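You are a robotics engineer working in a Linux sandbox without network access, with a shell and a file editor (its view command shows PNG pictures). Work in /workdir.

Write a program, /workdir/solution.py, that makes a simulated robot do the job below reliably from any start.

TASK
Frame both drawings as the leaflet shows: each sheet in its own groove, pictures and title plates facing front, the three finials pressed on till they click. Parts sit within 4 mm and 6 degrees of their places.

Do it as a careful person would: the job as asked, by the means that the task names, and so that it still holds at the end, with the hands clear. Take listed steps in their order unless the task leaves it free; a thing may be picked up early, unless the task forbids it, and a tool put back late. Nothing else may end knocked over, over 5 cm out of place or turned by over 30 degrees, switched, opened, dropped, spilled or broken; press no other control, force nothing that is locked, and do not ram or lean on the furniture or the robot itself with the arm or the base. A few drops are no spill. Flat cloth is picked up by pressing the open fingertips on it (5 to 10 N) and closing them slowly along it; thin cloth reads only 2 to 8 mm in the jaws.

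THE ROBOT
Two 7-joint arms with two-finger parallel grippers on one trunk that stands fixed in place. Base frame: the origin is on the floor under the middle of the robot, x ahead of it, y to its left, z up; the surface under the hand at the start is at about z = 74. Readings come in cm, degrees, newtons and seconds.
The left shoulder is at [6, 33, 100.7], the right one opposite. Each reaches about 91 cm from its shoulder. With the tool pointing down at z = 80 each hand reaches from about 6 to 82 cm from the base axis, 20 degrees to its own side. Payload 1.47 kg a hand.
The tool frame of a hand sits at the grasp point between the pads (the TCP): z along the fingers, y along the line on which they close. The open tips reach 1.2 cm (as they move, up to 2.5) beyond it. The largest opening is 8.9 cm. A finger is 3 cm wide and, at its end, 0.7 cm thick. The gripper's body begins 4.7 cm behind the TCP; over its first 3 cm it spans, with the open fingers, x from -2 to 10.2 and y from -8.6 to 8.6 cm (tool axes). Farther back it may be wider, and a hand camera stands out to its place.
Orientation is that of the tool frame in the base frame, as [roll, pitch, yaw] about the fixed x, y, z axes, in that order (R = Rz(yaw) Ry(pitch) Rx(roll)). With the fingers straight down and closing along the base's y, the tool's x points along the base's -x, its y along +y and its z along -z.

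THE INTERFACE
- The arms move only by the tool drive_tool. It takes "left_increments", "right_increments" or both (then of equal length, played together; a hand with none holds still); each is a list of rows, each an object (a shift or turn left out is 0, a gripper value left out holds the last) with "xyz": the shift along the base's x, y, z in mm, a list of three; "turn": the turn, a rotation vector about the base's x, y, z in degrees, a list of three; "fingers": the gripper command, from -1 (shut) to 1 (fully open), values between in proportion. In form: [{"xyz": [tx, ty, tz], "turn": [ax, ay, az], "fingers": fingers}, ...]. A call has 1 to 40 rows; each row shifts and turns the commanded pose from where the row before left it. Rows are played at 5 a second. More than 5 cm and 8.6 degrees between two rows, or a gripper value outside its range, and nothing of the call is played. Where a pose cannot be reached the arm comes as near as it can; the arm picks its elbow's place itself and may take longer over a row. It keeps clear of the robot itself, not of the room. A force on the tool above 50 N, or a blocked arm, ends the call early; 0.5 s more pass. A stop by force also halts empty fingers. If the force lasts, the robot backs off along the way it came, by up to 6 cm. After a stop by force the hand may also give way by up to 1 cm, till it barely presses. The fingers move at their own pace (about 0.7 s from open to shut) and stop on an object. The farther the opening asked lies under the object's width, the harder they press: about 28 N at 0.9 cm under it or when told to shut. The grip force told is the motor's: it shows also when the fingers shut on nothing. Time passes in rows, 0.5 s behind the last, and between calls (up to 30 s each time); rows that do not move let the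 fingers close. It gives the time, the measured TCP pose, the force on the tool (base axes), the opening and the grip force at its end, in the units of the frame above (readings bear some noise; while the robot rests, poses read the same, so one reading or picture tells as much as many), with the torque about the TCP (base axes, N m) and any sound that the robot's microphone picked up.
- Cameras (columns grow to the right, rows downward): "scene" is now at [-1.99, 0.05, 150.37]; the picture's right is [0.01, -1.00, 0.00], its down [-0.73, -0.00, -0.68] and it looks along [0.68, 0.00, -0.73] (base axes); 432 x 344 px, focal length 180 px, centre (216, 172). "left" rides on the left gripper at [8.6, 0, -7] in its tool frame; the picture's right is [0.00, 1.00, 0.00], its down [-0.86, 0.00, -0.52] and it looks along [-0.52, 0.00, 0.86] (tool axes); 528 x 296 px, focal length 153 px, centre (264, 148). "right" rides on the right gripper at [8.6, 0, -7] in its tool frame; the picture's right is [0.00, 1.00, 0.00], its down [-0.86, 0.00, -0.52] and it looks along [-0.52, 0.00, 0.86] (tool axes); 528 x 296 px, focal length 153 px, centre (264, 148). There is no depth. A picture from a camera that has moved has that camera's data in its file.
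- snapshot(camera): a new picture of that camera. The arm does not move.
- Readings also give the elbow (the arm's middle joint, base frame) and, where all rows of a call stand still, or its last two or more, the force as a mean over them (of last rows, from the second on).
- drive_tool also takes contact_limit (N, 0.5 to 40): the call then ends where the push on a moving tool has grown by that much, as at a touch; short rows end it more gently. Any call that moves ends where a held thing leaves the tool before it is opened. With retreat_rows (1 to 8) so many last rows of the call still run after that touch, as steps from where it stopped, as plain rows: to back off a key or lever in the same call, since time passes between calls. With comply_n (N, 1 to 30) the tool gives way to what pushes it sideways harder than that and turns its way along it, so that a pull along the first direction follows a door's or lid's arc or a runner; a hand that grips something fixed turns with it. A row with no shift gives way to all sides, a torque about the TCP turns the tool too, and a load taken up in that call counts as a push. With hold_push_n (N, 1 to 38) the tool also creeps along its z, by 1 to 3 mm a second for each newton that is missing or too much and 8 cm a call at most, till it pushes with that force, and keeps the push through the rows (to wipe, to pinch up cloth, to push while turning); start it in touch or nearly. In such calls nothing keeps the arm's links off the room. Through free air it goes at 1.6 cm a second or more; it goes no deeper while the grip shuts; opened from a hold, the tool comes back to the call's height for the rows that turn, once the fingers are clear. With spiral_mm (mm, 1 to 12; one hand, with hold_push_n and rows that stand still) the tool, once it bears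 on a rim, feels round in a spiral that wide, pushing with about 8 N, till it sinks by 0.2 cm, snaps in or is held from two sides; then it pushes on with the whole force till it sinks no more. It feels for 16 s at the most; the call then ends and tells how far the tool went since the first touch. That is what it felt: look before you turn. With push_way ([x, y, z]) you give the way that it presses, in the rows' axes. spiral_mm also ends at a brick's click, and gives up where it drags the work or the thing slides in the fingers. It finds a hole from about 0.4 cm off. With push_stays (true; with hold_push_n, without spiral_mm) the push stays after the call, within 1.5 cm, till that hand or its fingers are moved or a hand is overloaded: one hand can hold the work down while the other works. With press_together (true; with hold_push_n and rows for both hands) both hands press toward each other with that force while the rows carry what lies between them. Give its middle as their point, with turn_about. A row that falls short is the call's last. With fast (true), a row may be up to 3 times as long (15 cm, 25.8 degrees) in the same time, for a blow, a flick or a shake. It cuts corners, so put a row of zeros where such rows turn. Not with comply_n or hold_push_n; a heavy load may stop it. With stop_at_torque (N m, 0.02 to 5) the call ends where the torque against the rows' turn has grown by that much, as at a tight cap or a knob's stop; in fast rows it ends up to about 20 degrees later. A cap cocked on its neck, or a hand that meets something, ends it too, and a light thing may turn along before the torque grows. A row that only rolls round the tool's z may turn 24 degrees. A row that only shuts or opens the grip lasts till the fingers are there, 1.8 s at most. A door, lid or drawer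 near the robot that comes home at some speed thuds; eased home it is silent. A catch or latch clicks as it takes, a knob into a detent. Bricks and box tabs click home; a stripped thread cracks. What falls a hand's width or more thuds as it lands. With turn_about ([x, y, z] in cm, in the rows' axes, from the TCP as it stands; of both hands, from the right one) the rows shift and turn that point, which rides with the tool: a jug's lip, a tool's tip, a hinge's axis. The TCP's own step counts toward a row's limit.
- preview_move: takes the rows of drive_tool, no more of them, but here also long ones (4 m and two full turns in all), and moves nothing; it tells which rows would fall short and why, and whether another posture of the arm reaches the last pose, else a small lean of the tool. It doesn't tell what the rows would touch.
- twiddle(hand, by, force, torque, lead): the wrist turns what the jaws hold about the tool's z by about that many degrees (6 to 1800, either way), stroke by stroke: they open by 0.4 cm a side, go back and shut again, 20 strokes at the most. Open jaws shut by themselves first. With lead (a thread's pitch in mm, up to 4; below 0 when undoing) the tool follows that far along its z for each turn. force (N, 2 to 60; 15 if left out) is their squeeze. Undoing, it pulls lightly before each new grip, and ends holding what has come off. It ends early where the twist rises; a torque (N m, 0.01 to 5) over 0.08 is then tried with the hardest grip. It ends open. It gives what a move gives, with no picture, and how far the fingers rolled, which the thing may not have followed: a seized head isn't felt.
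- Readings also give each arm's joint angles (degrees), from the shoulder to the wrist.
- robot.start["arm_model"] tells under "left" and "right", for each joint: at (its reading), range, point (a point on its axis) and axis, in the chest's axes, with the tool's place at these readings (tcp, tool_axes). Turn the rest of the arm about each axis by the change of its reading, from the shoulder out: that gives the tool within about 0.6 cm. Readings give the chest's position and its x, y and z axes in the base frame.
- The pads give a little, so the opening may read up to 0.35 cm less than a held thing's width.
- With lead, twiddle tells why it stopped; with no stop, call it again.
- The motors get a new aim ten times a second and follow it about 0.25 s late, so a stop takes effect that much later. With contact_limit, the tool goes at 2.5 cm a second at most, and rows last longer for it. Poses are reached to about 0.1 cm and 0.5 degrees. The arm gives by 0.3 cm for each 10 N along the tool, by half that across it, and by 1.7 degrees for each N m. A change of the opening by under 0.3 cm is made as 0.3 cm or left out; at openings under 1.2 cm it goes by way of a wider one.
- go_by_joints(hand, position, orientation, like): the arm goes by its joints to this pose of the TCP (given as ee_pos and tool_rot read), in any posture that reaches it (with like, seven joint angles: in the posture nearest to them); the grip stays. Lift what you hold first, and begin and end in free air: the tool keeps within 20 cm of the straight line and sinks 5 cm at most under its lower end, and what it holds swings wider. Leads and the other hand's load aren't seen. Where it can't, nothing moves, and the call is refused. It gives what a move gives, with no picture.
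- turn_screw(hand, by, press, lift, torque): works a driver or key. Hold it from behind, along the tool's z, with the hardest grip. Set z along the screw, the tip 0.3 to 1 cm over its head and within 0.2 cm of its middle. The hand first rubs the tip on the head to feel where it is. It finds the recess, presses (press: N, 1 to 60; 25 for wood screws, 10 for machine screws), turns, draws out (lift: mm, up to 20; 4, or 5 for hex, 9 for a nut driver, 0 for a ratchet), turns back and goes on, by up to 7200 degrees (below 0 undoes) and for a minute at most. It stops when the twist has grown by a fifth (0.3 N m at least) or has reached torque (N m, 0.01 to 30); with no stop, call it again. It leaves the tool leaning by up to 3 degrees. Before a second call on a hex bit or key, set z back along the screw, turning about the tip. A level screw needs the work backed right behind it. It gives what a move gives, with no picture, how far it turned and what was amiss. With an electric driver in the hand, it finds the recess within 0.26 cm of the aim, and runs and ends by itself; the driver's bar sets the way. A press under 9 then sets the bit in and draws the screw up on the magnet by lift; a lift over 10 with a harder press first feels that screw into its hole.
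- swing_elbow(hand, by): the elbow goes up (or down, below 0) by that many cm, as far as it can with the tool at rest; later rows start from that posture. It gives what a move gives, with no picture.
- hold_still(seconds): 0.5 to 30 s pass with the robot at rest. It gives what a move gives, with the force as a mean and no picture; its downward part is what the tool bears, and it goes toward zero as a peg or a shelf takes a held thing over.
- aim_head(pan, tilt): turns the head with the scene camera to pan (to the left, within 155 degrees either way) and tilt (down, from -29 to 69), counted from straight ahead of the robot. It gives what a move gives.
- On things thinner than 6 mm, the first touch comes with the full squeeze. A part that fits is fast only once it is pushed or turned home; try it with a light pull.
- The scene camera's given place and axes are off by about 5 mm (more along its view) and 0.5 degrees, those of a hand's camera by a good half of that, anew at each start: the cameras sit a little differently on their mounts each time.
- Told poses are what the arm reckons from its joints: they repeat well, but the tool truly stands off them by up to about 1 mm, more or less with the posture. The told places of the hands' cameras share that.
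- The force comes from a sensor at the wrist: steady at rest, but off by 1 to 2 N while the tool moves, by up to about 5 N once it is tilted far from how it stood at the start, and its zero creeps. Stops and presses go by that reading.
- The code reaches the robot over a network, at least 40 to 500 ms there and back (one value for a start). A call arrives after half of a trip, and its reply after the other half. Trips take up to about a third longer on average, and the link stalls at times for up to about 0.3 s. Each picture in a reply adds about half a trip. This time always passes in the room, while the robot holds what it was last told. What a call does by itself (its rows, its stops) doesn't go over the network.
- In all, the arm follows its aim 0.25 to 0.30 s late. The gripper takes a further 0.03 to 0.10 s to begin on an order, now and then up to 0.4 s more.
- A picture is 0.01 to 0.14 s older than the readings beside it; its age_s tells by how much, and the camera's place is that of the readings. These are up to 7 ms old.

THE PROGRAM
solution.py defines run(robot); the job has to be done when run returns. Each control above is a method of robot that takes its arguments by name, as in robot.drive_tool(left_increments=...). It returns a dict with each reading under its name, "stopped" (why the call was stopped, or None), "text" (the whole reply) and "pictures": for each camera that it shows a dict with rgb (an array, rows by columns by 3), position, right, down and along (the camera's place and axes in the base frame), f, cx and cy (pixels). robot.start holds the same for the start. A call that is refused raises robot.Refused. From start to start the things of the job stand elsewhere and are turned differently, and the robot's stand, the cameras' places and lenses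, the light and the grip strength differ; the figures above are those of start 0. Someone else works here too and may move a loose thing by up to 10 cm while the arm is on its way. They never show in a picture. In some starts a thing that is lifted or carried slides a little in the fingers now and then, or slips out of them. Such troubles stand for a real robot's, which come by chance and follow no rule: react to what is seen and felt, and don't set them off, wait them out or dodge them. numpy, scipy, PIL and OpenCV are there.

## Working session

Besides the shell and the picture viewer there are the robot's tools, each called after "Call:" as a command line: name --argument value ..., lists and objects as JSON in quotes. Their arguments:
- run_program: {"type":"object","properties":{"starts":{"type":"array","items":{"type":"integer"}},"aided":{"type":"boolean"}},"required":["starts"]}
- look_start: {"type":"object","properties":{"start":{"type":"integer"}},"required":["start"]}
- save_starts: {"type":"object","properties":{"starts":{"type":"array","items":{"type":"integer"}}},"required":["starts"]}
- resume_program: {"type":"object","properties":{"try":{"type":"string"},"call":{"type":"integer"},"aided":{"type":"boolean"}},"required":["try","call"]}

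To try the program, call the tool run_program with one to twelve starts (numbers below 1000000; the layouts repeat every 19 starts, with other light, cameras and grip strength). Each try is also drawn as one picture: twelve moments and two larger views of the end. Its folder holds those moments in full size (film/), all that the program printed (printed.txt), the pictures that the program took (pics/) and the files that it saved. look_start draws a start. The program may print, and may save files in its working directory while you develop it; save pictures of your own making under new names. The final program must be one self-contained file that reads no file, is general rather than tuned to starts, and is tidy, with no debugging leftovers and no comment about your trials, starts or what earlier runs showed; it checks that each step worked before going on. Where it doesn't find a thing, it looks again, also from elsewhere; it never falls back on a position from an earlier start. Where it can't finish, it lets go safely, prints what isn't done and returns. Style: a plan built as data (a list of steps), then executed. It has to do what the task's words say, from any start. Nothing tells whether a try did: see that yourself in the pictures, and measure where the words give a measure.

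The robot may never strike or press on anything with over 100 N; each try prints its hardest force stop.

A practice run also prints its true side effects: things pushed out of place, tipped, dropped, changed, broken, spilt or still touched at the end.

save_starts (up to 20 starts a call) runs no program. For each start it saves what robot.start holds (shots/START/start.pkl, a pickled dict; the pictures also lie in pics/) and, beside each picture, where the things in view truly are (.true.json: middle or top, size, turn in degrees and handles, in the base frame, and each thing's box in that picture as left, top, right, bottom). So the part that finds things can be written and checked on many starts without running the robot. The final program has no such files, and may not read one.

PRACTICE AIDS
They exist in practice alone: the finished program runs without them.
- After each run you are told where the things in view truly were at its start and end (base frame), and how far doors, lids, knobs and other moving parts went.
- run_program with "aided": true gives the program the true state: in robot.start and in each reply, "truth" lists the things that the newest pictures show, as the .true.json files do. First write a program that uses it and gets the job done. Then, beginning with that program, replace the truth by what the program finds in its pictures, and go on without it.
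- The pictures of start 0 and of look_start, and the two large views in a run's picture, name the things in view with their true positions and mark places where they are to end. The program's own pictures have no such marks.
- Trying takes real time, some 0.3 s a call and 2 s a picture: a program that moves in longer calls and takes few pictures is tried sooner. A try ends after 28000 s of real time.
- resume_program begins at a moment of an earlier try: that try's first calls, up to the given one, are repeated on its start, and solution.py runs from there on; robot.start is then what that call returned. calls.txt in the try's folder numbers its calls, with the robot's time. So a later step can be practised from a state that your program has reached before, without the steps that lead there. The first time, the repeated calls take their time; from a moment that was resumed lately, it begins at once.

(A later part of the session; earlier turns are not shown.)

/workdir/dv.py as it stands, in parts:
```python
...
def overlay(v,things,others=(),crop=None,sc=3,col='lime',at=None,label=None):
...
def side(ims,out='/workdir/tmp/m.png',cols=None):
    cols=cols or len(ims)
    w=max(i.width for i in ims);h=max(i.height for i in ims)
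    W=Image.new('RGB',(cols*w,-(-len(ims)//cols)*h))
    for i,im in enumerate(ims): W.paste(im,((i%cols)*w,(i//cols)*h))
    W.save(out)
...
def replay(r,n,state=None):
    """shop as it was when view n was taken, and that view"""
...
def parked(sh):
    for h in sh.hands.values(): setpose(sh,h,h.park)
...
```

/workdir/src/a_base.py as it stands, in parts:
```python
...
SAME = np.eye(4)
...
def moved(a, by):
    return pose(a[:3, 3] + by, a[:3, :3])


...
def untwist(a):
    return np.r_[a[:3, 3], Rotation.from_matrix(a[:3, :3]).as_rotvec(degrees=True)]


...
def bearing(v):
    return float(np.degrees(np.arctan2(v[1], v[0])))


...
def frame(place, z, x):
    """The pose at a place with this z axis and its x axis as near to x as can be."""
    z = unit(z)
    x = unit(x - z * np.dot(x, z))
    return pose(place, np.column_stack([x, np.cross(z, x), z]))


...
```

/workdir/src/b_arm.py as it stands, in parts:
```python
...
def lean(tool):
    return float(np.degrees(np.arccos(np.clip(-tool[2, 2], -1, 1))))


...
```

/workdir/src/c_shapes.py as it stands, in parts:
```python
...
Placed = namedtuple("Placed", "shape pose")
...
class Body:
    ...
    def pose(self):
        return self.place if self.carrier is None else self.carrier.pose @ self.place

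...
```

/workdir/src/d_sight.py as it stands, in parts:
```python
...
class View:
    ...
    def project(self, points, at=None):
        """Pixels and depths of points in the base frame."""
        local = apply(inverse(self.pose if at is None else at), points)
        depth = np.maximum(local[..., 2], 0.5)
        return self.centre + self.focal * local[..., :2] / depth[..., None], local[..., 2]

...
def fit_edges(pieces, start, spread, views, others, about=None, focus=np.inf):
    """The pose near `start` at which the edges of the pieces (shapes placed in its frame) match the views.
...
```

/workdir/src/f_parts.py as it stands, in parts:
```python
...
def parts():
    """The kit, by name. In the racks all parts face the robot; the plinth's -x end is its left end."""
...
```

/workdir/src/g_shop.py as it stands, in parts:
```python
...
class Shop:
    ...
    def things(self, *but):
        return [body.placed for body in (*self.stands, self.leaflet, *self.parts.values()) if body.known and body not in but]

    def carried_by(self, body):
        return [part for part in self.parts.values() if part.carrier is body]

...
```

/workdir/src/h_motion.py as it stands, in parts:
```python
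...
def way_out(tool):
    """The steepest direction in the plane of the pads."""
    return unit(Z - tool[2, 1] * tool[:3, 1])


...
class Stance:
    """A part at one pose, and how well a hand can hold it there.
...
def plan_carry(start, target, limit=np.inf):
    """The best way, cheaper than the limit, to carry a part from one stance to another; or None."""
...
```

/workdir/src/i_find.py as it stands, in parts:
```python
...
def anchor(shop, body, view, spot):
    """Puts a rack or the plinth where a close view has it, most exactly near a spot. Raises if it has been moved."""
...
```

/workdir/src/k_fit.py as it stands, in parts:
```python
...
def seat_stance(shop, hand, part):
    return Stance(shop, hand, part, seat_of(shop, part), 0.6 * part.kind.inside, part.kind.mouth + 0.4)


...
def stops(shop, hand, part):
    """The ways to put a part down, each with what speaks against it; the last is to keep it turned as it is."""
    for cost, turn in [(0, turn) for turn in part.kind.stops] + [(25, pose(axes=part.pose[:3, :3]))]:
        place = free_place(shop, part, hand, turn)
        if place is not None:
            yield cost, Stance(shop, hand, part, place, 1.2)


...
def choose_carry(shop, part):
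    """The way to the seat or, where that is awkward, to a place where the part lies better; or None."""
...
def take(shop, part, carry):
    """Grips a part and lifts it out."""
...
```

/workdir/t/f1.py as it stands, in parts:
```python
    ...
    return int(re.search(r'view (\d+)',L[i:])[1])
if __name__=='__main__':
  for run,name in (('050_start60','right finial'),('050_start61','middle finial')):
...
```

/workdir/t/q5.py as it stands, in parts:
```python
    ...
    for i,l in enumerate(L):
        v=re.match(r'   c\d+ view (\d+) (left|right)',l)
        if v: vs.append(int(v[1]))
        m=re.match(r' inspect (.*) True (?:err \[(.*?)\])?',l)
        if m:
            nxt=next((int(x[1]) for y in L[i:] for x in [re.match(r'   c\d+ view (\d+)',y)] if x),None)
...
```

View /workdir/runs/063_start85/film.png

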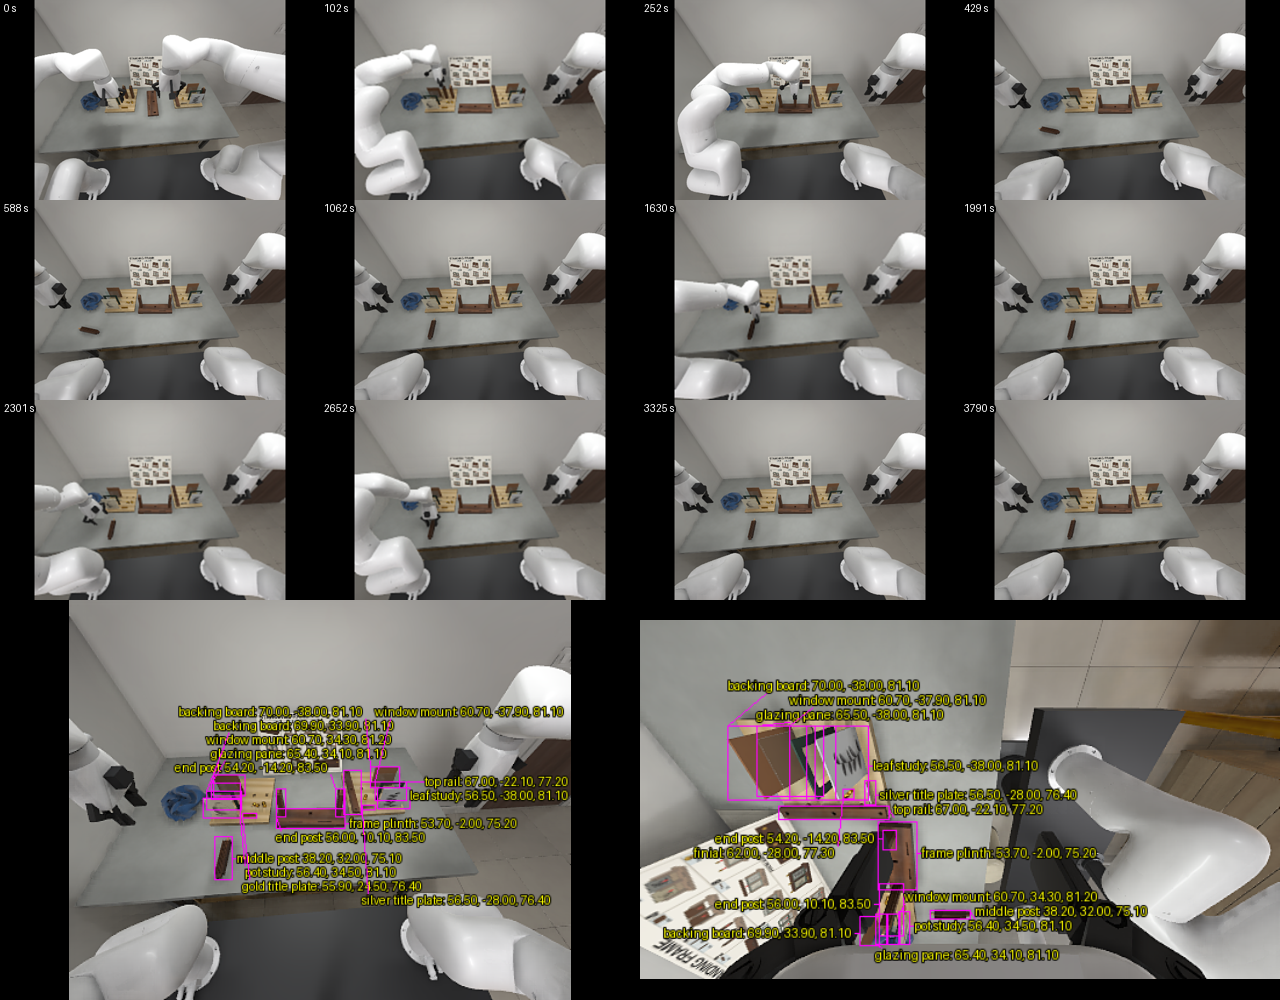

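```bash
cd /workdir; awk '/STEP fit the middle post/{f=1} f' runs/063_start85/log.txt | head -75 | cut -c1-170; echo ...; awk '/STEP fit the middle post/{f=1} f' runs/063_start85/log.txt | grep 'measure\|anchor\|insert' | head -24 | cut -c1-190
```

```text
STEP fit the middle post c110
 choose_carry left cost 3.9 hold 0 w 3.0 cam 88 lean 0 -> 86 0 False [0.7s]
   c112 t184.0 drive r n24 [34.08, -42.09, 109.94] F [-0.2, -0.3, -0.1] op 3.92  
   c113 t185.6 go_by r n0 [33.99, -42.0, 109.98] F [-0.3, -0.1, 0.0] op 3.92  
   c115 t189.4 drive l n15 [67.99, 18.07, 94.53] F [-0.1, 0.1, 0.3] op 5.24  
   c116 view 30 left
 anchor left rack share 0.78 len 202 at [66.42 28.09 75.8 ] -2.1  [0.1s]
 presence middle post 0.93 [0.0s]
   c117 t191.0 drive l n3 [68.03, 18.05, 93.25] F [-0.1, -0.3, 0.2] op 5.2  
   c118 t194.1 drive l n12 [68.05, 18.25, 87.49] F [-0.1, -0.3, 0.1] op 5.2  
   c119 t195.3 drive l n1 [68.04, 18.24, 87.46] F [0.0, -0.4, 0.3] op 3.0  
   c120 t196.6 drive l n3 [68.02, 18.27, 89.49] F [0.0, -0.3, -0.5] op 3.0  
   c122 t199.7 drive l n11 [55.17, -2.42, 92.87] F [-0.2, -0.4, -0.3] op 3.0  
   c123 view 31 left
 anchor plinth share 0.79 len 80 at [53.83 -1.83 76.41] -94.0  [0.1s]
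   c124 view 32 scene
 measure middle post moved in tool [ 0.01 -0.01  0.1   0.09 -0.47 -0.02] over seat [ 0.57 -0.05  4.67 -0.09 -0.29]  [0.3s]
   c125 t202.0 drive l n3 [55.34, -1.9, 90.74] F [-0.3, -0.3, -0.3] op 3.0  
   c126 t202.9 drive l n1 [55.32, -1.92, 90.74] F [-0.2, -0.2, -0.2] op 3.0  
   c127 view 33 left
 anchor plinth share 0.79 len 78 at [53.84 -1.85 76.41] -94.0  [0.0s]
   c128 view 34 scene
 measure middle post moved in tool [-0.02 -0.03  0.06 -0.05  0.35  0.01] over seat [ 0.01  0.04  2.48 -0.04 -0.04]  [0.3s]
   c129 t204.6 drive l n2 [55.24, -1.94, 90.1] F [-0.5, -0.4, -0.4] op 3.0  
   c130 t206.4 drive l n8 [55.22, -1.93, 89.52] F [-0.2, -0.1, 0.1] op 3.0 stopped in row 6 (left hand): the force on th 
   c131 t207.3 drive l n1 [55.21, -1.89, 90.23] F [-0.2, -0.2, -0.4] op 3.0  
   c132 t208.4 drive l n2 [55.42, -1.93, 90.16] F [-0.4, -0.2, -0.3] op 3.0  
   c133 t210.2 drive l n9 [55.34, -1.9, 89.51] F [-0.4, -0.4, 0.2] op 3.0 stopped in row 6 (left hand): the force on th 
   c134 t211.1 drive l n1 [55.33, -1.88, 90.22] F [-0.8, -0.1, -0.3] op 3.0  
   c135 t212.2 drive l n2 [55.23, -1.89, 90.13] F [-0.3, -0.1, -0.5] op 3.0  
   c136 t214.0 drive l n8 [55.26, -1.89, 89.52] F [1.3, -0.5, 0.1] op 3.0 stopped in row 6 (left hand): the force on th 
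   c137 t214.9 drive l n1 [55.17, -1.9, 90.22] F [1.7, -0.2, -0.1] op 3.0  
   c138 t216.0 drive l n2 [55.35, -2.0, 90.12] F [0.1, 0.2, -0.6] op 3.0  
   c139 t217.8 drive l n8 [55.38, -1.96, 89.52] F [-0.2, -0.1, 0.3] op 3.0 stopped in row 6 (left hand): the force on th 
   c140 t218.7 drive l n1 [55.38, -2.02, 90.24] F [-0.2, 0.2, -0.2] op 3.0  
   c141 t219.9 drive l n2 [55.27, -1.84, 90.1] F [-0.6, -1.6, -0.1] op 3.0  
   c142 t221.6 drive l n8 [55.34, -1.75, 89.53] F [-0.3, -1.6, 0.1] op 3.0 stopped in row 5 (left hand): the force on th 
   c143 t222.5 drive l n1 [55.3, -1.71, 90.26] F [-0.3, -0.7, -0.2] op 3.0  
   c144 t223.6 drive l n2 [55.21, -1.98, 90.12] F [1.2, 1.3, -0.3] op 3.0  
   c145 t225.4 drive l n8 [55.16, -2.04, 89.53] F [0.9, 0.0, 1.4] op 3.0 stopped in row 6 (left hand): the force on th 
   c146 t226.3 drive l n1 [55.11, -2.07, 90.26] F [1.3, 0.0, -0.2] op 3.0  
   c147 t227.1 drive l n1 [55.15, -2.06, 90.26] F [0.8, -0.1, -0.3] op 3.0  
   c148 view 35 left
 anchor plinth share 0.83 len 85 at [53.82 -1.9  76.41] -94.0  [0.1s]
   c149 view 36 scene
 measure middle post moved in tool [-0.01 -0.02 -0.02 -0.01  0.23 -0.  ] over seat [ 0.11 -0.06  2.02  0.26 -0.02]  [0.4s]
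   c150 t228.9 drive l n2 [55.38, -1.98, 90.14] F [-0.9, -0.6, 0.2] op 3.0  
   c151 t230.6 drive l n9 [55.46, -1.93, 89.52] F [-1.2, -0.5, 0.8] op 3.0 stopped in row 5 (left hand): the force on th 
   c152 t231.5 drive l n1 [55.41, -1.96, 90.24] F [-1.0, -0.5, -0.7] op 3.0  
   c153 t232.6 drive l n2 [55.15, -1.85, 90.11] F [1.3, -1.3, -0.1] op 3.0  
   c154 t234.2 drive l n8 [55.17, -1.8, 89.52] F [0.7, -0.3, 1.0] op 3.0 stopped in row 5 (left hand): the force on th 
   c155 t235.1 drive l n1 [55.17, -1.89, 90.25] F [1.5, -1.0, 0.1] op 3.0  
   c156 t236.1 drive l n2 [55.3, -2.05, 90.05] F [1.0, 1.5, -0.2] op 3.0  
   c157 t238.0 drive l n8 [55.3, -2.2, 89.54] F [0.4, 0.4, 0.6] op 3.0 stopped in row 6 (left hand): the force on th 
   c158 t238.8 drive l n1 [55.26, -2.23, 90.24] F [0.6, 0.1, 0.2] op 3.0  
   c159 t240.1 drive l n2 [55.41, -1.72, 90.06] F [-0.4, -1.0, -0.3] op 3.0  
   c160 t242.0 drive l n8 [55.37, -1.75, 89.51] F [-0.3, -1.3, 0.4] op 3.0 stopped in row 6 (left hand): the force on th 
   c161 t242.9 drive l n1 [55.37, -1.69, 90.24] F [-0.3, -1.0, -0.2] op 3.0  
   c162 t244.0 drive l n2 [55.1, -1.99, 90.11] F [1.6, 1.5, -0.2] op 3.0  
   c163 t245.8 drive l n8 [55.11, -2.17, 89.51] F [1.3, 0.2, 0.3] op 3.0 stopped in row 6 (left hand): the force on th 
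   c164 t246.6 drive l n1 [55.1, -2.1, 90.27] F [2.0, 0.1, -0.1] op 3.0  
   c165 t247.7 drive l n2 [55.4, -2.05, 90.04] F [-0.4, -0.4, -0.3] op 3.0  
   c166 t249.4 drive l n8 [55.5, -2.08, 89.5] F [-0.2, -0.2, 0.7] op 3.0 stopped in row 5 (left hand): the force on th 
   c167 t250.3 drive l n1 [55.43, -2.06, 90.2] F [-0.8, -0.2, -0.5] op 3.0  
   c168 t251.2 drive l n1 [55.44, -2.07, 90.22] F [-1.2, -0.1, -0.5] op 3.0  
   c169 view 37 left
 anchor plinth share 0.79 len 79 at [53.83 -1.85 76.41] -94.0  [0.1s]
   c170 view 38 scene
 measure middle post moved in tool [ 0.19  0.03 -0.04 -0.    1.43 -0.01] over seat [-0.31  0.11  2.03 -0.42  1.32]  [0.3s]
   c171 t253.1 drive l n2 [55.22, -1.78, 90.11] F [0.8, -0.5, -0.3] op 3.0  
   c172 t254.9 drive l n9 [55.24, -1.82, 89.51] F [2.0, -0.6, 0.2] op 3.0 stopped in row 6 (left hand): the force on th 
   c173 t255.9 drive l n1 [55.17, -1.77, 90.21] F [1.7, 0.0, -0.1] op 3.0  
   c174 t256.9 drive l n2 [55.15, -2.38, 90.0] F [2.1, 1.2, -0.4] op 3.0  
   c175 t258.6 drive l n8 [55.22, -2.5, 89.52] F [1.2, 0.3, 0.3] op 3.0 stopped in row 5 (left hand): the force on th 
   c176 t259.5 drive l n1 [55.11, -2.49, 90.21] F [1.7, -0.5, -1.3] op 3.0  
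...
 anchor left rack share 0.78 len 202 at [66.42 28.09 75.8 ] -2.1  [0.1s]
 anchor plinth share 0.79 len 80 at [53.83 -1.83 76.41] -94.0  [0.1s]
 measure middle post moved in tool [ 0.01 -0.01  0.1   0.09 -0.47 -0.02] over seat [ 0.57 -0.05  4.67 -0.09 -0.29]  [0.3s]
 anchor plinth share 0.79 len 78 at [53.84 -1.85 76.41] -94.0  [0.0s]
 measure middle post moved in tool [-0.02 -0.03  0.06 -0.05  0.35  0.01] over seat [ 0.01  0.04  2.48 -0.04 -0.04]  [0.3s]
 anchor plinth share 0.83 len 85 at [53.82 -1.9  76.41] -94.0  [0.1s]
 measure middle post moved in tool [-0.01 -0.02 -0.02 -0.01  0.23 -0.  ] over seat [ 0.11 -0.06  2.02  0.26 -0.02]  [0.4s]
 anchor plinth share 0.79 len 79 at [53.83 -1.85 76.41] -94.0  [0.1s]
 measure middle post moved in tool [ 0.19  0.03 -0.04 -0.    1.43 -0.01] over seat [-0.31  0.11  2.03 -0.42  1.32]  [0.3s]
 anchor plinth share 0.80 len 78 at [53.8  -1.9  76.41] -94.0  [0.1s]
 measure middle post moved in tool [-0.39 -0.05  0.28  0.01 -0.44  0.01] over seat [ 0.05  0.03  1.72  0.16 -0.43]  [0.3s]
 !insert: the middle post does not go in
 anchor plinth share 0.77 len 85 at [53.79 -1.8  76.41] -94.0  [0.1s]
 measure middle post moved in tool [ 0.13  0.05 -0.06  0.02 -0.53 -0.  ] over seat [ 0.14 -0.26  4.72 -0.96  0.44]  [0.3s]
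 anchor plinth share 0.79 len 80 at [53.79 -1.86 76.41] -94.0  [0.1s]
 measure middle post moved in tool [-0.12 -0.01  0.03 -0.05  0.57  0.01] over seat [-0.09  0.07  2.46  0.18  0.51]  [0.3s]
 anchor plinth share 0.82 len 84 at [53.78 -1.87 76.41] -94.0  [0.1s]
 measure middle post moved in tool [ 0.15 -0.01 -0.11  0.04 -0.87 -0.01] over seat [ 0.21 -0.05  2.19  0.14 -0.95]  [0.3s]
 anchor plinth share 0.79 len 80 at [53.73 -1.84 76.41] -93.9  [0.1s]
 measure middle post moved in tool [ 0.07  0.01 -0.01 -0.03  1.69 -0.  ] over seat [-0.32  0.21  1.97 -0.52  1.54]  [0.3s]
 anchor plinth share 0.82 len 81 at [53.72 -1.88 76.41] -93.9  [0.1s]
 measure middle post moved in tool [-0.11 -0.03  0.    0.01 -2.13  0.  ] over seat [ 0.12 -0.01  2.1   0.15 -2.1 ]  [0.3s]
 !insert: the middle post does not go in
 !measure: the left hand lost the middle post
```

```bash
cd /workdir; awk '/STEP fit the middle post/{f=1} /DONE fit the middle post/{f=0} f' runs/063_start83/log.txt | grep -v ' n[12] ' | cut -c1-170 | head -50; sed -n 60,120p dv.py
```

```text
STEP fit the middle post c98
 choose_carry left cost 5.3 hold 0 w 3.0 cam 90 lean 0 -> -85 0 False [1.1s]
   c100 t159.9 drive r n12 [33.96, -42.12, 110.04] F [-0.2, 0.2, 0.0] op 5.24  
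   c102 t163.7 drive l n14 [63.98, 18.16, 94.62] F [0.1, -0.4, 0.1] op 5.24  
   c103 view 26 left
 anchor left rack share 0.79 len 216 at [62.02 28.1  75.8 ] -0.0  [0.1s]
 presence middle post 0.91 [0.0s]
   c104 t165.6 drive l n3 [63.85, 18.05, 93.48] F [0.2, -0.5, 0.0] op 5.2  
   c105 t168.8 drive l n12 [64.06, 18.32, 87.46] F [0.3, -0.5, 0.1] op 5.2  
   c107 t171.5 drive l n3 [64.09, 18.32, 89.5] F [0.0, -0.7, -0.6] op 3.04  
   c109 t177.6 drive l n25 [52.44, -3.64, 93.13] F [0.3, -0.6, -0.7] op 3.04  
   c110 view 27 left
 anchor plinth share 0.85 len 88 at [51.08 -3.7  76.4 ] -85.1  [0.1s]
   c111 view 28 scene
 measure middle post moved in tool [-0.04 -0.02 -0.23  0.08  0.11 -0.02] over seat [ 0.02 -0.04  5.31 -0.13  0.18]  [0.3s]
   c112 t180.4 drive l n3 [52.49, -3.67, 90.27] F [0.2, -0.3, -0.3] op 3.04  
   c114 view 29 left
 anchor plinth share 0.85 len 81 at [51.08 -3.7  76.39] -85.1  [0.1s]
   c115 view 30 scene
 measure middle post moved in tool [ 0.01 -0.01  0.01  0.02  0.09 -0.01] over seat [ 0.07  0.    2.45 -0.11  0.16]  [0.3s]
   c117 t185.3 drive l n8 [52.39, -3.59, 89.27] F [-0.2, -0.4, 0.5] op 3.04 stopped in row 5 (left hand): the force on th 
   c120 t190.8 drive l n8 [52.54, -3.58, 89.19] F [-0.6, -0.9, -0.6] op 3.04 stopped in row 5 (left hand): the force on th 
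   c123 t194.6 drive l n8 [52.36, -3.64, 89.23] F [0.1, 0.0, -0.3] op 3.04 stopped in row 5 (left hand): the force on th 
   c126 t198.3 drive l n8 [52.55, -3.74, 89.32] F [-0.2, -0.2, -0.1] op 3.04 stopped in row 4 (left hand): the force on th 
   c129 t202.1 drive l n8 [52.44, -3.53, 89.31] F [0.0, -0.4, -0.3] op 3.0 stopped in row 5 (left hand): the force on th 
   c132 t206.0 drive l n8 [52.32, -3.8, 89.3] F [-0.1, -0.3, -0.4] op 3.0 stopped in row 5 (left hand): the force on th 
   c135 view 31 left
 anchor plinth share 0.85 len 81 at [51.08 -3.7  76.4 ] -85.1  [0.1s]
   c136 view 32 scene
 measure middle post moved in tool [-0.   -0.02  0.02 -0.08  0.17  0.02] over seat [ 0.2  -0.08  1.93 -0.38 -0.19]  [0.3s]
   c138 t211.8 drive l n8 [52.53, -3.66, 89.26] F [-1.0, -1.5, 0.1] op 3.0 stopped in row 5 (left hand): the force on th 
   c141 t215.7 drive l n8 [52.28, -3.62, 89.32] F [0.6, -0.9, -0.3] op 3.0 stopped in row 5 (left hand): the force on th 
   c144 t219.6 drive l n8 [52.59, -3.82, 89.28] F [0.1, -0.6, -0.4] op 3.0 stopped in row 5 (left hand): the force on th 
   c147 t223.3 drive l n9 [52.49, -3.43, 89.52] F [0.1, -0.3, 0.6] op 3.0 stopped in row 4 (left hand): the force on th 
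   c150 t227.2 drive l n8 [52.28, -3.73, 89.26] F [0.7, -0.7, 0.0] op 3.0 stopped in row 5 (left hand): the force on th 
   c153 t230.8 drive l n8 [52.8, -3.78, 89.53] F [0.3, -0.4, 0.2] op 3.0 stopped in row 4 (left hand): the force on th 
   c156 view 33 left
 anchor plinth share 0.86 len 83 at [51.09 -3.69 76.39] -85.1  [0.1s]
   c157 view 34 scene
 measure middle post moved in tool [-0.07  0.02  0.04  0.08 -0.22 -0.  ] over seat [-0.05  0.3   1.91 -0.42 -0.32]  [0.3s]
   c159 t237.2 drive l n8 [52.33, -3.51, 88.2] F [0.4, -0.8, 0.1] op 3.0  
   c160 t238.9 drive l n6 [52.31, -3.56, 88.06] F [0.6, -0.3, 1.0] op 3.0 stopped in row 5 (left hand): the force on th 
 insert middle post height 0.17 [1.4s]
   c162 t241.4 drive l n3 [52.26, -3.41, 89.58] F [0.3, -0.4, -0.2] op 5.24  
   c163 view 35 left
 anchor plinth share 0.81 len 160 at [51.07 -3.65 76.41] -85.0  [0.1s]
 presence middle post 0.78 [0.0s]
 seated middle post share 0.76 len 56 off [-0.04 -0.01 -0.03] 0.3
   c164 t243.2 drive l n3 [52.26, -3.45, 94.58] F [0.2, -0.6, 0.1] op 5.24  
    if state is not None: restore(sh,pickle.load(open(f'{d}/state_c{state}.pkl','rb')))
    return sh,v
def setpose(sh,h,g,q=None):
    q=h.rest if q is None else q
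    l=sh.link.last; l[h.side+'_ee_pos']=g[:3,3]; l[h.side+'_tool_rot']=Rotation.from_matrix(g[:3,:3]).as_euler('xyz',degrees=True); l[h.side+'_joint angles']=q; h.aim=g
def parked(sh):
    for h in sh.hands.values(): setpose(sh,h,h.park)
def raw(r,n,crop=None,sc=2):
    im=Image.fromarray(pickle.load(open(f'{rdir(r)}/v{n:03d}.pkl','rb'))['pic']['rgb'])
    if crop: im=im.crop(crop)
    im=im.resize((int(im.width*sc),int(im.height*sc)),Image.BICUBIC); ImageDraw.Draw(im).text((3,3),f'{r} v{n}',fill='red'); return im
```

```bash
cd /workdir; ./py - <<'E'
from dv import *
ims=[]
for r,n in (('063_start85',30),('063_start85',31),('063_start85',35),('063_start83',29)):
    sh,v=replay(r,n); p=sh.parts['middle post']
    ims.append(overlay(v,[p.placed]+([sh.plinth.placed] if n!=30 else []),crop=(164,60,364,296),sc=2.4,label=f'{r} {n}'))
for r,n in (('063_start85',32),('063_start85',36),('063_start83',28),('063_start83',30)):
    sh,v=replay(r,n); p=sh.parts['middle post']; c=v.project(p.middle)[0].astype(int)
    ims.append(overlay(v,[p.placed,sh.plinth.placed],crop=(c[0]-25,c[1]-29,c[0]+25,c[1]+30),sc=9.6,label=f'{r} {n}'))
side(ims,cols=4)
E
```

```text
(no output)
```

View /workdir/tmp/m.png

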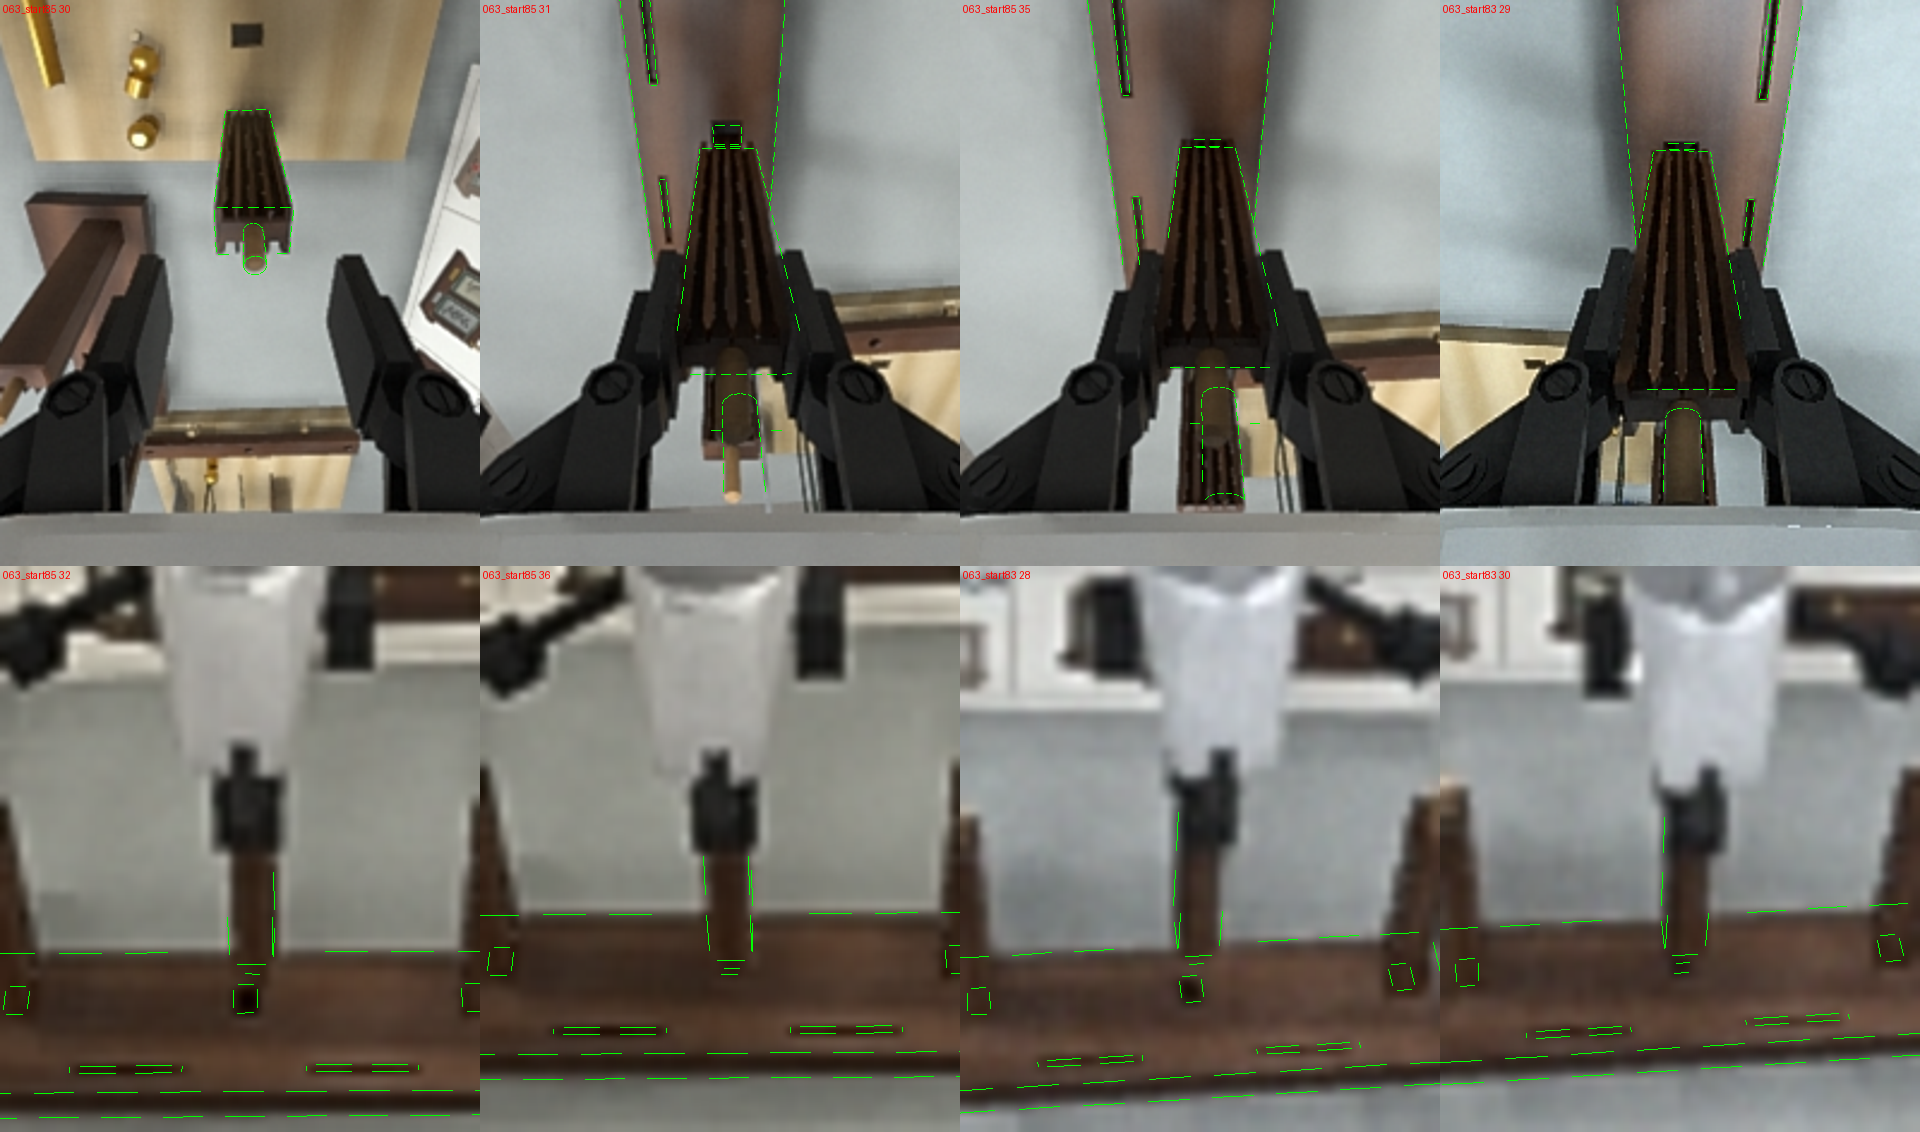

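```bash
cd /workdir; cat > t/u1.py <<'E'
from dv import *
import re
def scores(r,n):
    sh,v=replay(r,n); hand=sh.hands[v.camera.name]; part=sh.carried_by(hand)[0]
    views=[v]
    s2,v2=replay(r,n+1)
    if v2.camera.name=='scene': views.append(v2); v2.camera.offset=replay(r,n+2)[0].cameras['scene'].offset
    others,pieces=sh.things(part),[(part.shape,SAME)]
    pads=frame(hand.pose[:3,3],way_out(hand.pose),hand.pose[:3,0])
    fits=[fit_edges(pieces,moved(hand.pose@part.gripped,-s*Z),part.doubt,views,others,pads) for s in np.arange(0,3,0.4)]
    print(r,n,part.name,f'len {fits[0].length:.0f}',np.array([f.support-0.35*f.length for f in fits]).round(1),np.array([f.share for f in fits]))
if __name__=='__main__':
    for n in (31,33,35,37): scores('063_start85',n)
    for n in (27,29,31): scores('063_start83',n)
    for r in sorted(glob.glob('runs/063_*')):
        L=open(r+'/log.txt').read()
        for m in re.finditer(r'view (\d+) (left|right)\n anchor.*\n.*scene\n measure (\w+ post) moved in tool \[(.*?)\]',L):
            if abs(float(m[4].split()[2]))>0.5: print(m[4]); scores(r[5:],int(m[1]))
E
./py t/u1.py
```

```text
063_start85 31 middle post len 55 [5.5 7.6 6.1 4.  4.3 5.7 2.5 2.7] [0.45 0.48 0.45 0.41 0.42 0.45 0.39 0.39]
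063_start85 33 middle post len 53 [ 7.9  7.9  6.7  5.6  5.1  5.6 -1.3  0.4] [0.5  0.5  0.46 0.45 0.44 0.45 0.33 0.36]
063_start85 35 middle post len 51 [10.  10.8  9.1  7.2  5.9  6.5  1.2  3.2] [0.55 0.54 0.51 0.47 0.45 0.47 0.38 0.42]
063_start85 37 middle post len 58 [ 9.   9.3  7.8  6.2  7.1  3.5 -2.9 -0.1] [0.5  0.51 0.48 0.46 0.48 0.41 0.29 0.35]
063_start83 27 middle post len 43 [12.9 13.3  9.7  6.6  3.4  5.6  6.1  4.9] [0.65 0.59 0.53 0.46 0.41 0.45 0.46 0.44]
063_start83 29 middle post len 43 [12.7 12.6  9.7  8.1  7.7  4.5  3.6  1.2] [0.65 0.58 0.53 0.49 0.48 0.43 0.42 0.38]
063_start83 31 middle post len 44 [15.5 16.8 14.2 10.3  7.6  6.2  5.8  5. ] [0.7  0.68 0.61 0.53 0.48 0.47 0.48 0.46]
 0.   -0.02  2.05 -0.02 -0.05  0.01
063_start88 15 left post len 57 [13.9 15.5 17.7 17.7 22.2 23.5 23.9 18.3] [0.59 0.59 0.64 0.64 0.73 0.75 0.75 0.65]
 0.01 -0.02  2.17 -0.01  0.29 -0.01
063_start88 27 middle post len 56 [10.2 13.3 16.6 16.5 18.3 21.7 19.3 15.4] [0.53 0.56 0.6  0.6  0.63 0.69 0.68 0.6 ]
-0.   -0.03  2.28 -0.06 -0.2   0.02
063_start90 20 left post len 56 [ 5.2 10.5 10.6 10.7 16.7 18.  13.4 13.5] [0.44 0.54 0.54 0.55 0.65 0.68 0.63 0.64]
 0.08  0.01  2.    0.05  0.21 -0.02
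063_start94 23 right post len 58 [11.4 14.4 15.4 12.9 18.5 19.  17.3 17.1] [0.55 0.58 0.6  0.55 0.64 0.65 0.66 0.66]
```

```bash
cd /workdir; ./py - <<'E'
from dv import *
ims=[]
for r,n,s in (('063_start85',31,1.45),('063_start85',35,1.45),('063_start88',15,2.05),('063_start90',20,2.28)):
    sh,v=replay(r,n); hand=sh.hands[v.camera.name]; p=sh.carried_by(hand)[0]
    at=moved(hand.pose@p.gripped,-s*Z)
    ims.append(overlay(v,[Placed(p.shape,at)],crop=(204,100,324,280),sc=4,label=f'{r} {n}'))
    print(untwist(v.camera.offset), untwist(p.gripped))
side(ims,cols=4)
E
```

```text
[-0.45  0.34  0.1   0.42  0.15  0.04] [  -0.03   -0.     11.69   -0.   -180.      0.  ]
[-0.45  0.34  0.1   0.42  0.15  0.04] [  -0.03   -0.     11.69   -0.   -180.      0.  ]
[-0.17 -0.08  0.23  0.22  0.18  0.03] [  -0.01    0.     11.72   -0.   -179.91    0.  ]
[ 0.29 -0.09 -0.1   0.25 -0.15  0.01] [  0.04   0.    11.76  -0.   179.99   0.  ]
```

View /workdir/tmp/m.png

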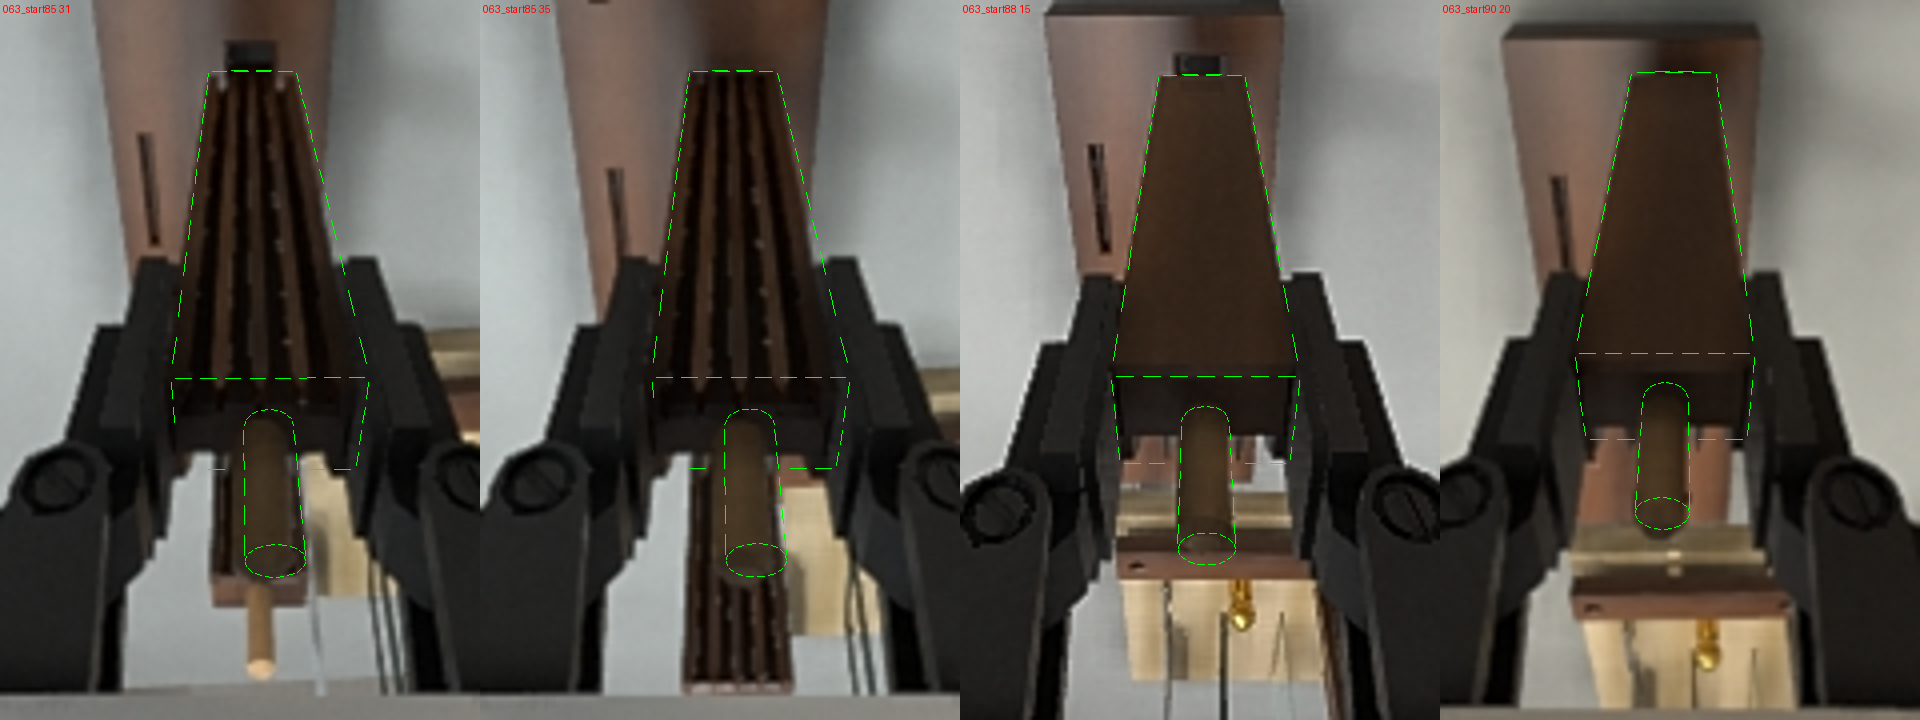

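```bash
cd /workdir; grep -n 'inspect middle post True' -B3 runs/063_start85/log.txt | grep 'view' | sed -n 3,6p; cat > t/u2.py <<'E'
from dv import *
import re
L=open('runs/063_start85/log.txt').read()
m=[*re.finditer(r'view (\d+) \w+\n(?: [^ ].*\n)*? inspect middle post True.*\n choose_carry.*\n(?:.*\n)*?.*view (\d+)',L)][4]
sh,v=replay('063_start85',int(m[2])); parked(sh); p=sh.parts['middle post']; print(p.pose, p.middle)
for h in sh.hands.values():
    a,b=Stance(sh,h,p,p.pose),seat_stance(sh,h,p); c=plan_carry(a,b); print(h.side,c and (c.cost,c.hold.cost,lean(c.take),lean(c.leave)))
h=sh.hands['left']; seat=seat_stance(sh,h,p)
for cost,stop in stops(sh,h,p):
    c=plan_carry(Stance(sh,h,p,stop.at),seat); print(cost,stop.at[:3,2],stop.at[2,:3],c and f'{c.cost:.0f} {c.hold.cost} w{c.hold.width} {lean(c.take):.0f} {lean(c.leave):.0f} cam {bearing(c.take[:3,0]):.0f}')
E
./py t/u2.py
```

```text
485-   c406 view 78 left
504-   c426 view 81 left
523-   c446 view 84 left
542-   c466 view 87 left
[[ 0.   -0.01  1.   30.68]
 [ 0.    1.    0.01 31.9 ]
 [-1.    0.    0.   75.14]
 [ 0.    0.    0.    1.  ]] [37.78 31.93 75.15]
left None
right None
0 [1. 0. 0.] [-1.  0.  0.] None
0 [0.71 0.71 0.  ] [-1.  0.  0.] None
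0 [0. 1. 0.] [-1.  0.  0.] None
0 [-0.71  0.71  0.  ] [-1.  0.  0.] None
0 [-1.  0.  0.] [-1.  0.  0.] None
0 [-0.71 -0.71  0.  ] [-1.  0.  0.] None
0 [-0. -1.  0.] [-1.  0.  0.] None
0 [ 0.71 -0.71  0.  ] [-1.  0.  0.] None
0 [-1.  0.  0.] [1. 0. 0.] None
0 [-0.71 -0.71  0.  ] [1. 0. 0.] None
0 [-0. -1.  0.] [1. 0. 0.] None
0 [ 0.71 -0.71  0.  ] [1. 0. 0.] None
0 [ 1. -0.  0.] [1. 0. 0.] None
0 [0.71 0.71 0.  ] [1. 0. 0.] None
0 [0. 1. 0.] [1. 0. 0.] None
0 [-0.71  0.71  0.  ] [1. 0. 0.] None
0 [ 0. -1.  0.] [0. 1. 0.] 56 10 w2.2 60 30 cam 90
0 [ 0.71 -0.71  0.  ] [0. 1. 0.] 57 10 w2.2 45 45 cam 135
0 [ 1. -0.  0.] [0. 1. 0.] 71 21 w2.2 45 45 cam -0
0 [0.71 0.71 0.  ] [0. 1. 0.] 59 10 w2.2 60 30 cam -135
0 [0. 1. 0.] [0. 1. 0.] 61 13 w2.2 45 45 cam 90
0 [-0.71  0.71  0.  ] [0. 1. 0.] 114 21 w2.2 45 45 cam 135
0 [-1.  0.  0.] [0. 1. 0.] None
0 [-0.71 -0.71  0.  ] [0. 1. 0.] 106 13 w2.2 45 45 cam -135
25 [1.   0.01 0.  ] [-1.  0.  0.] None
```

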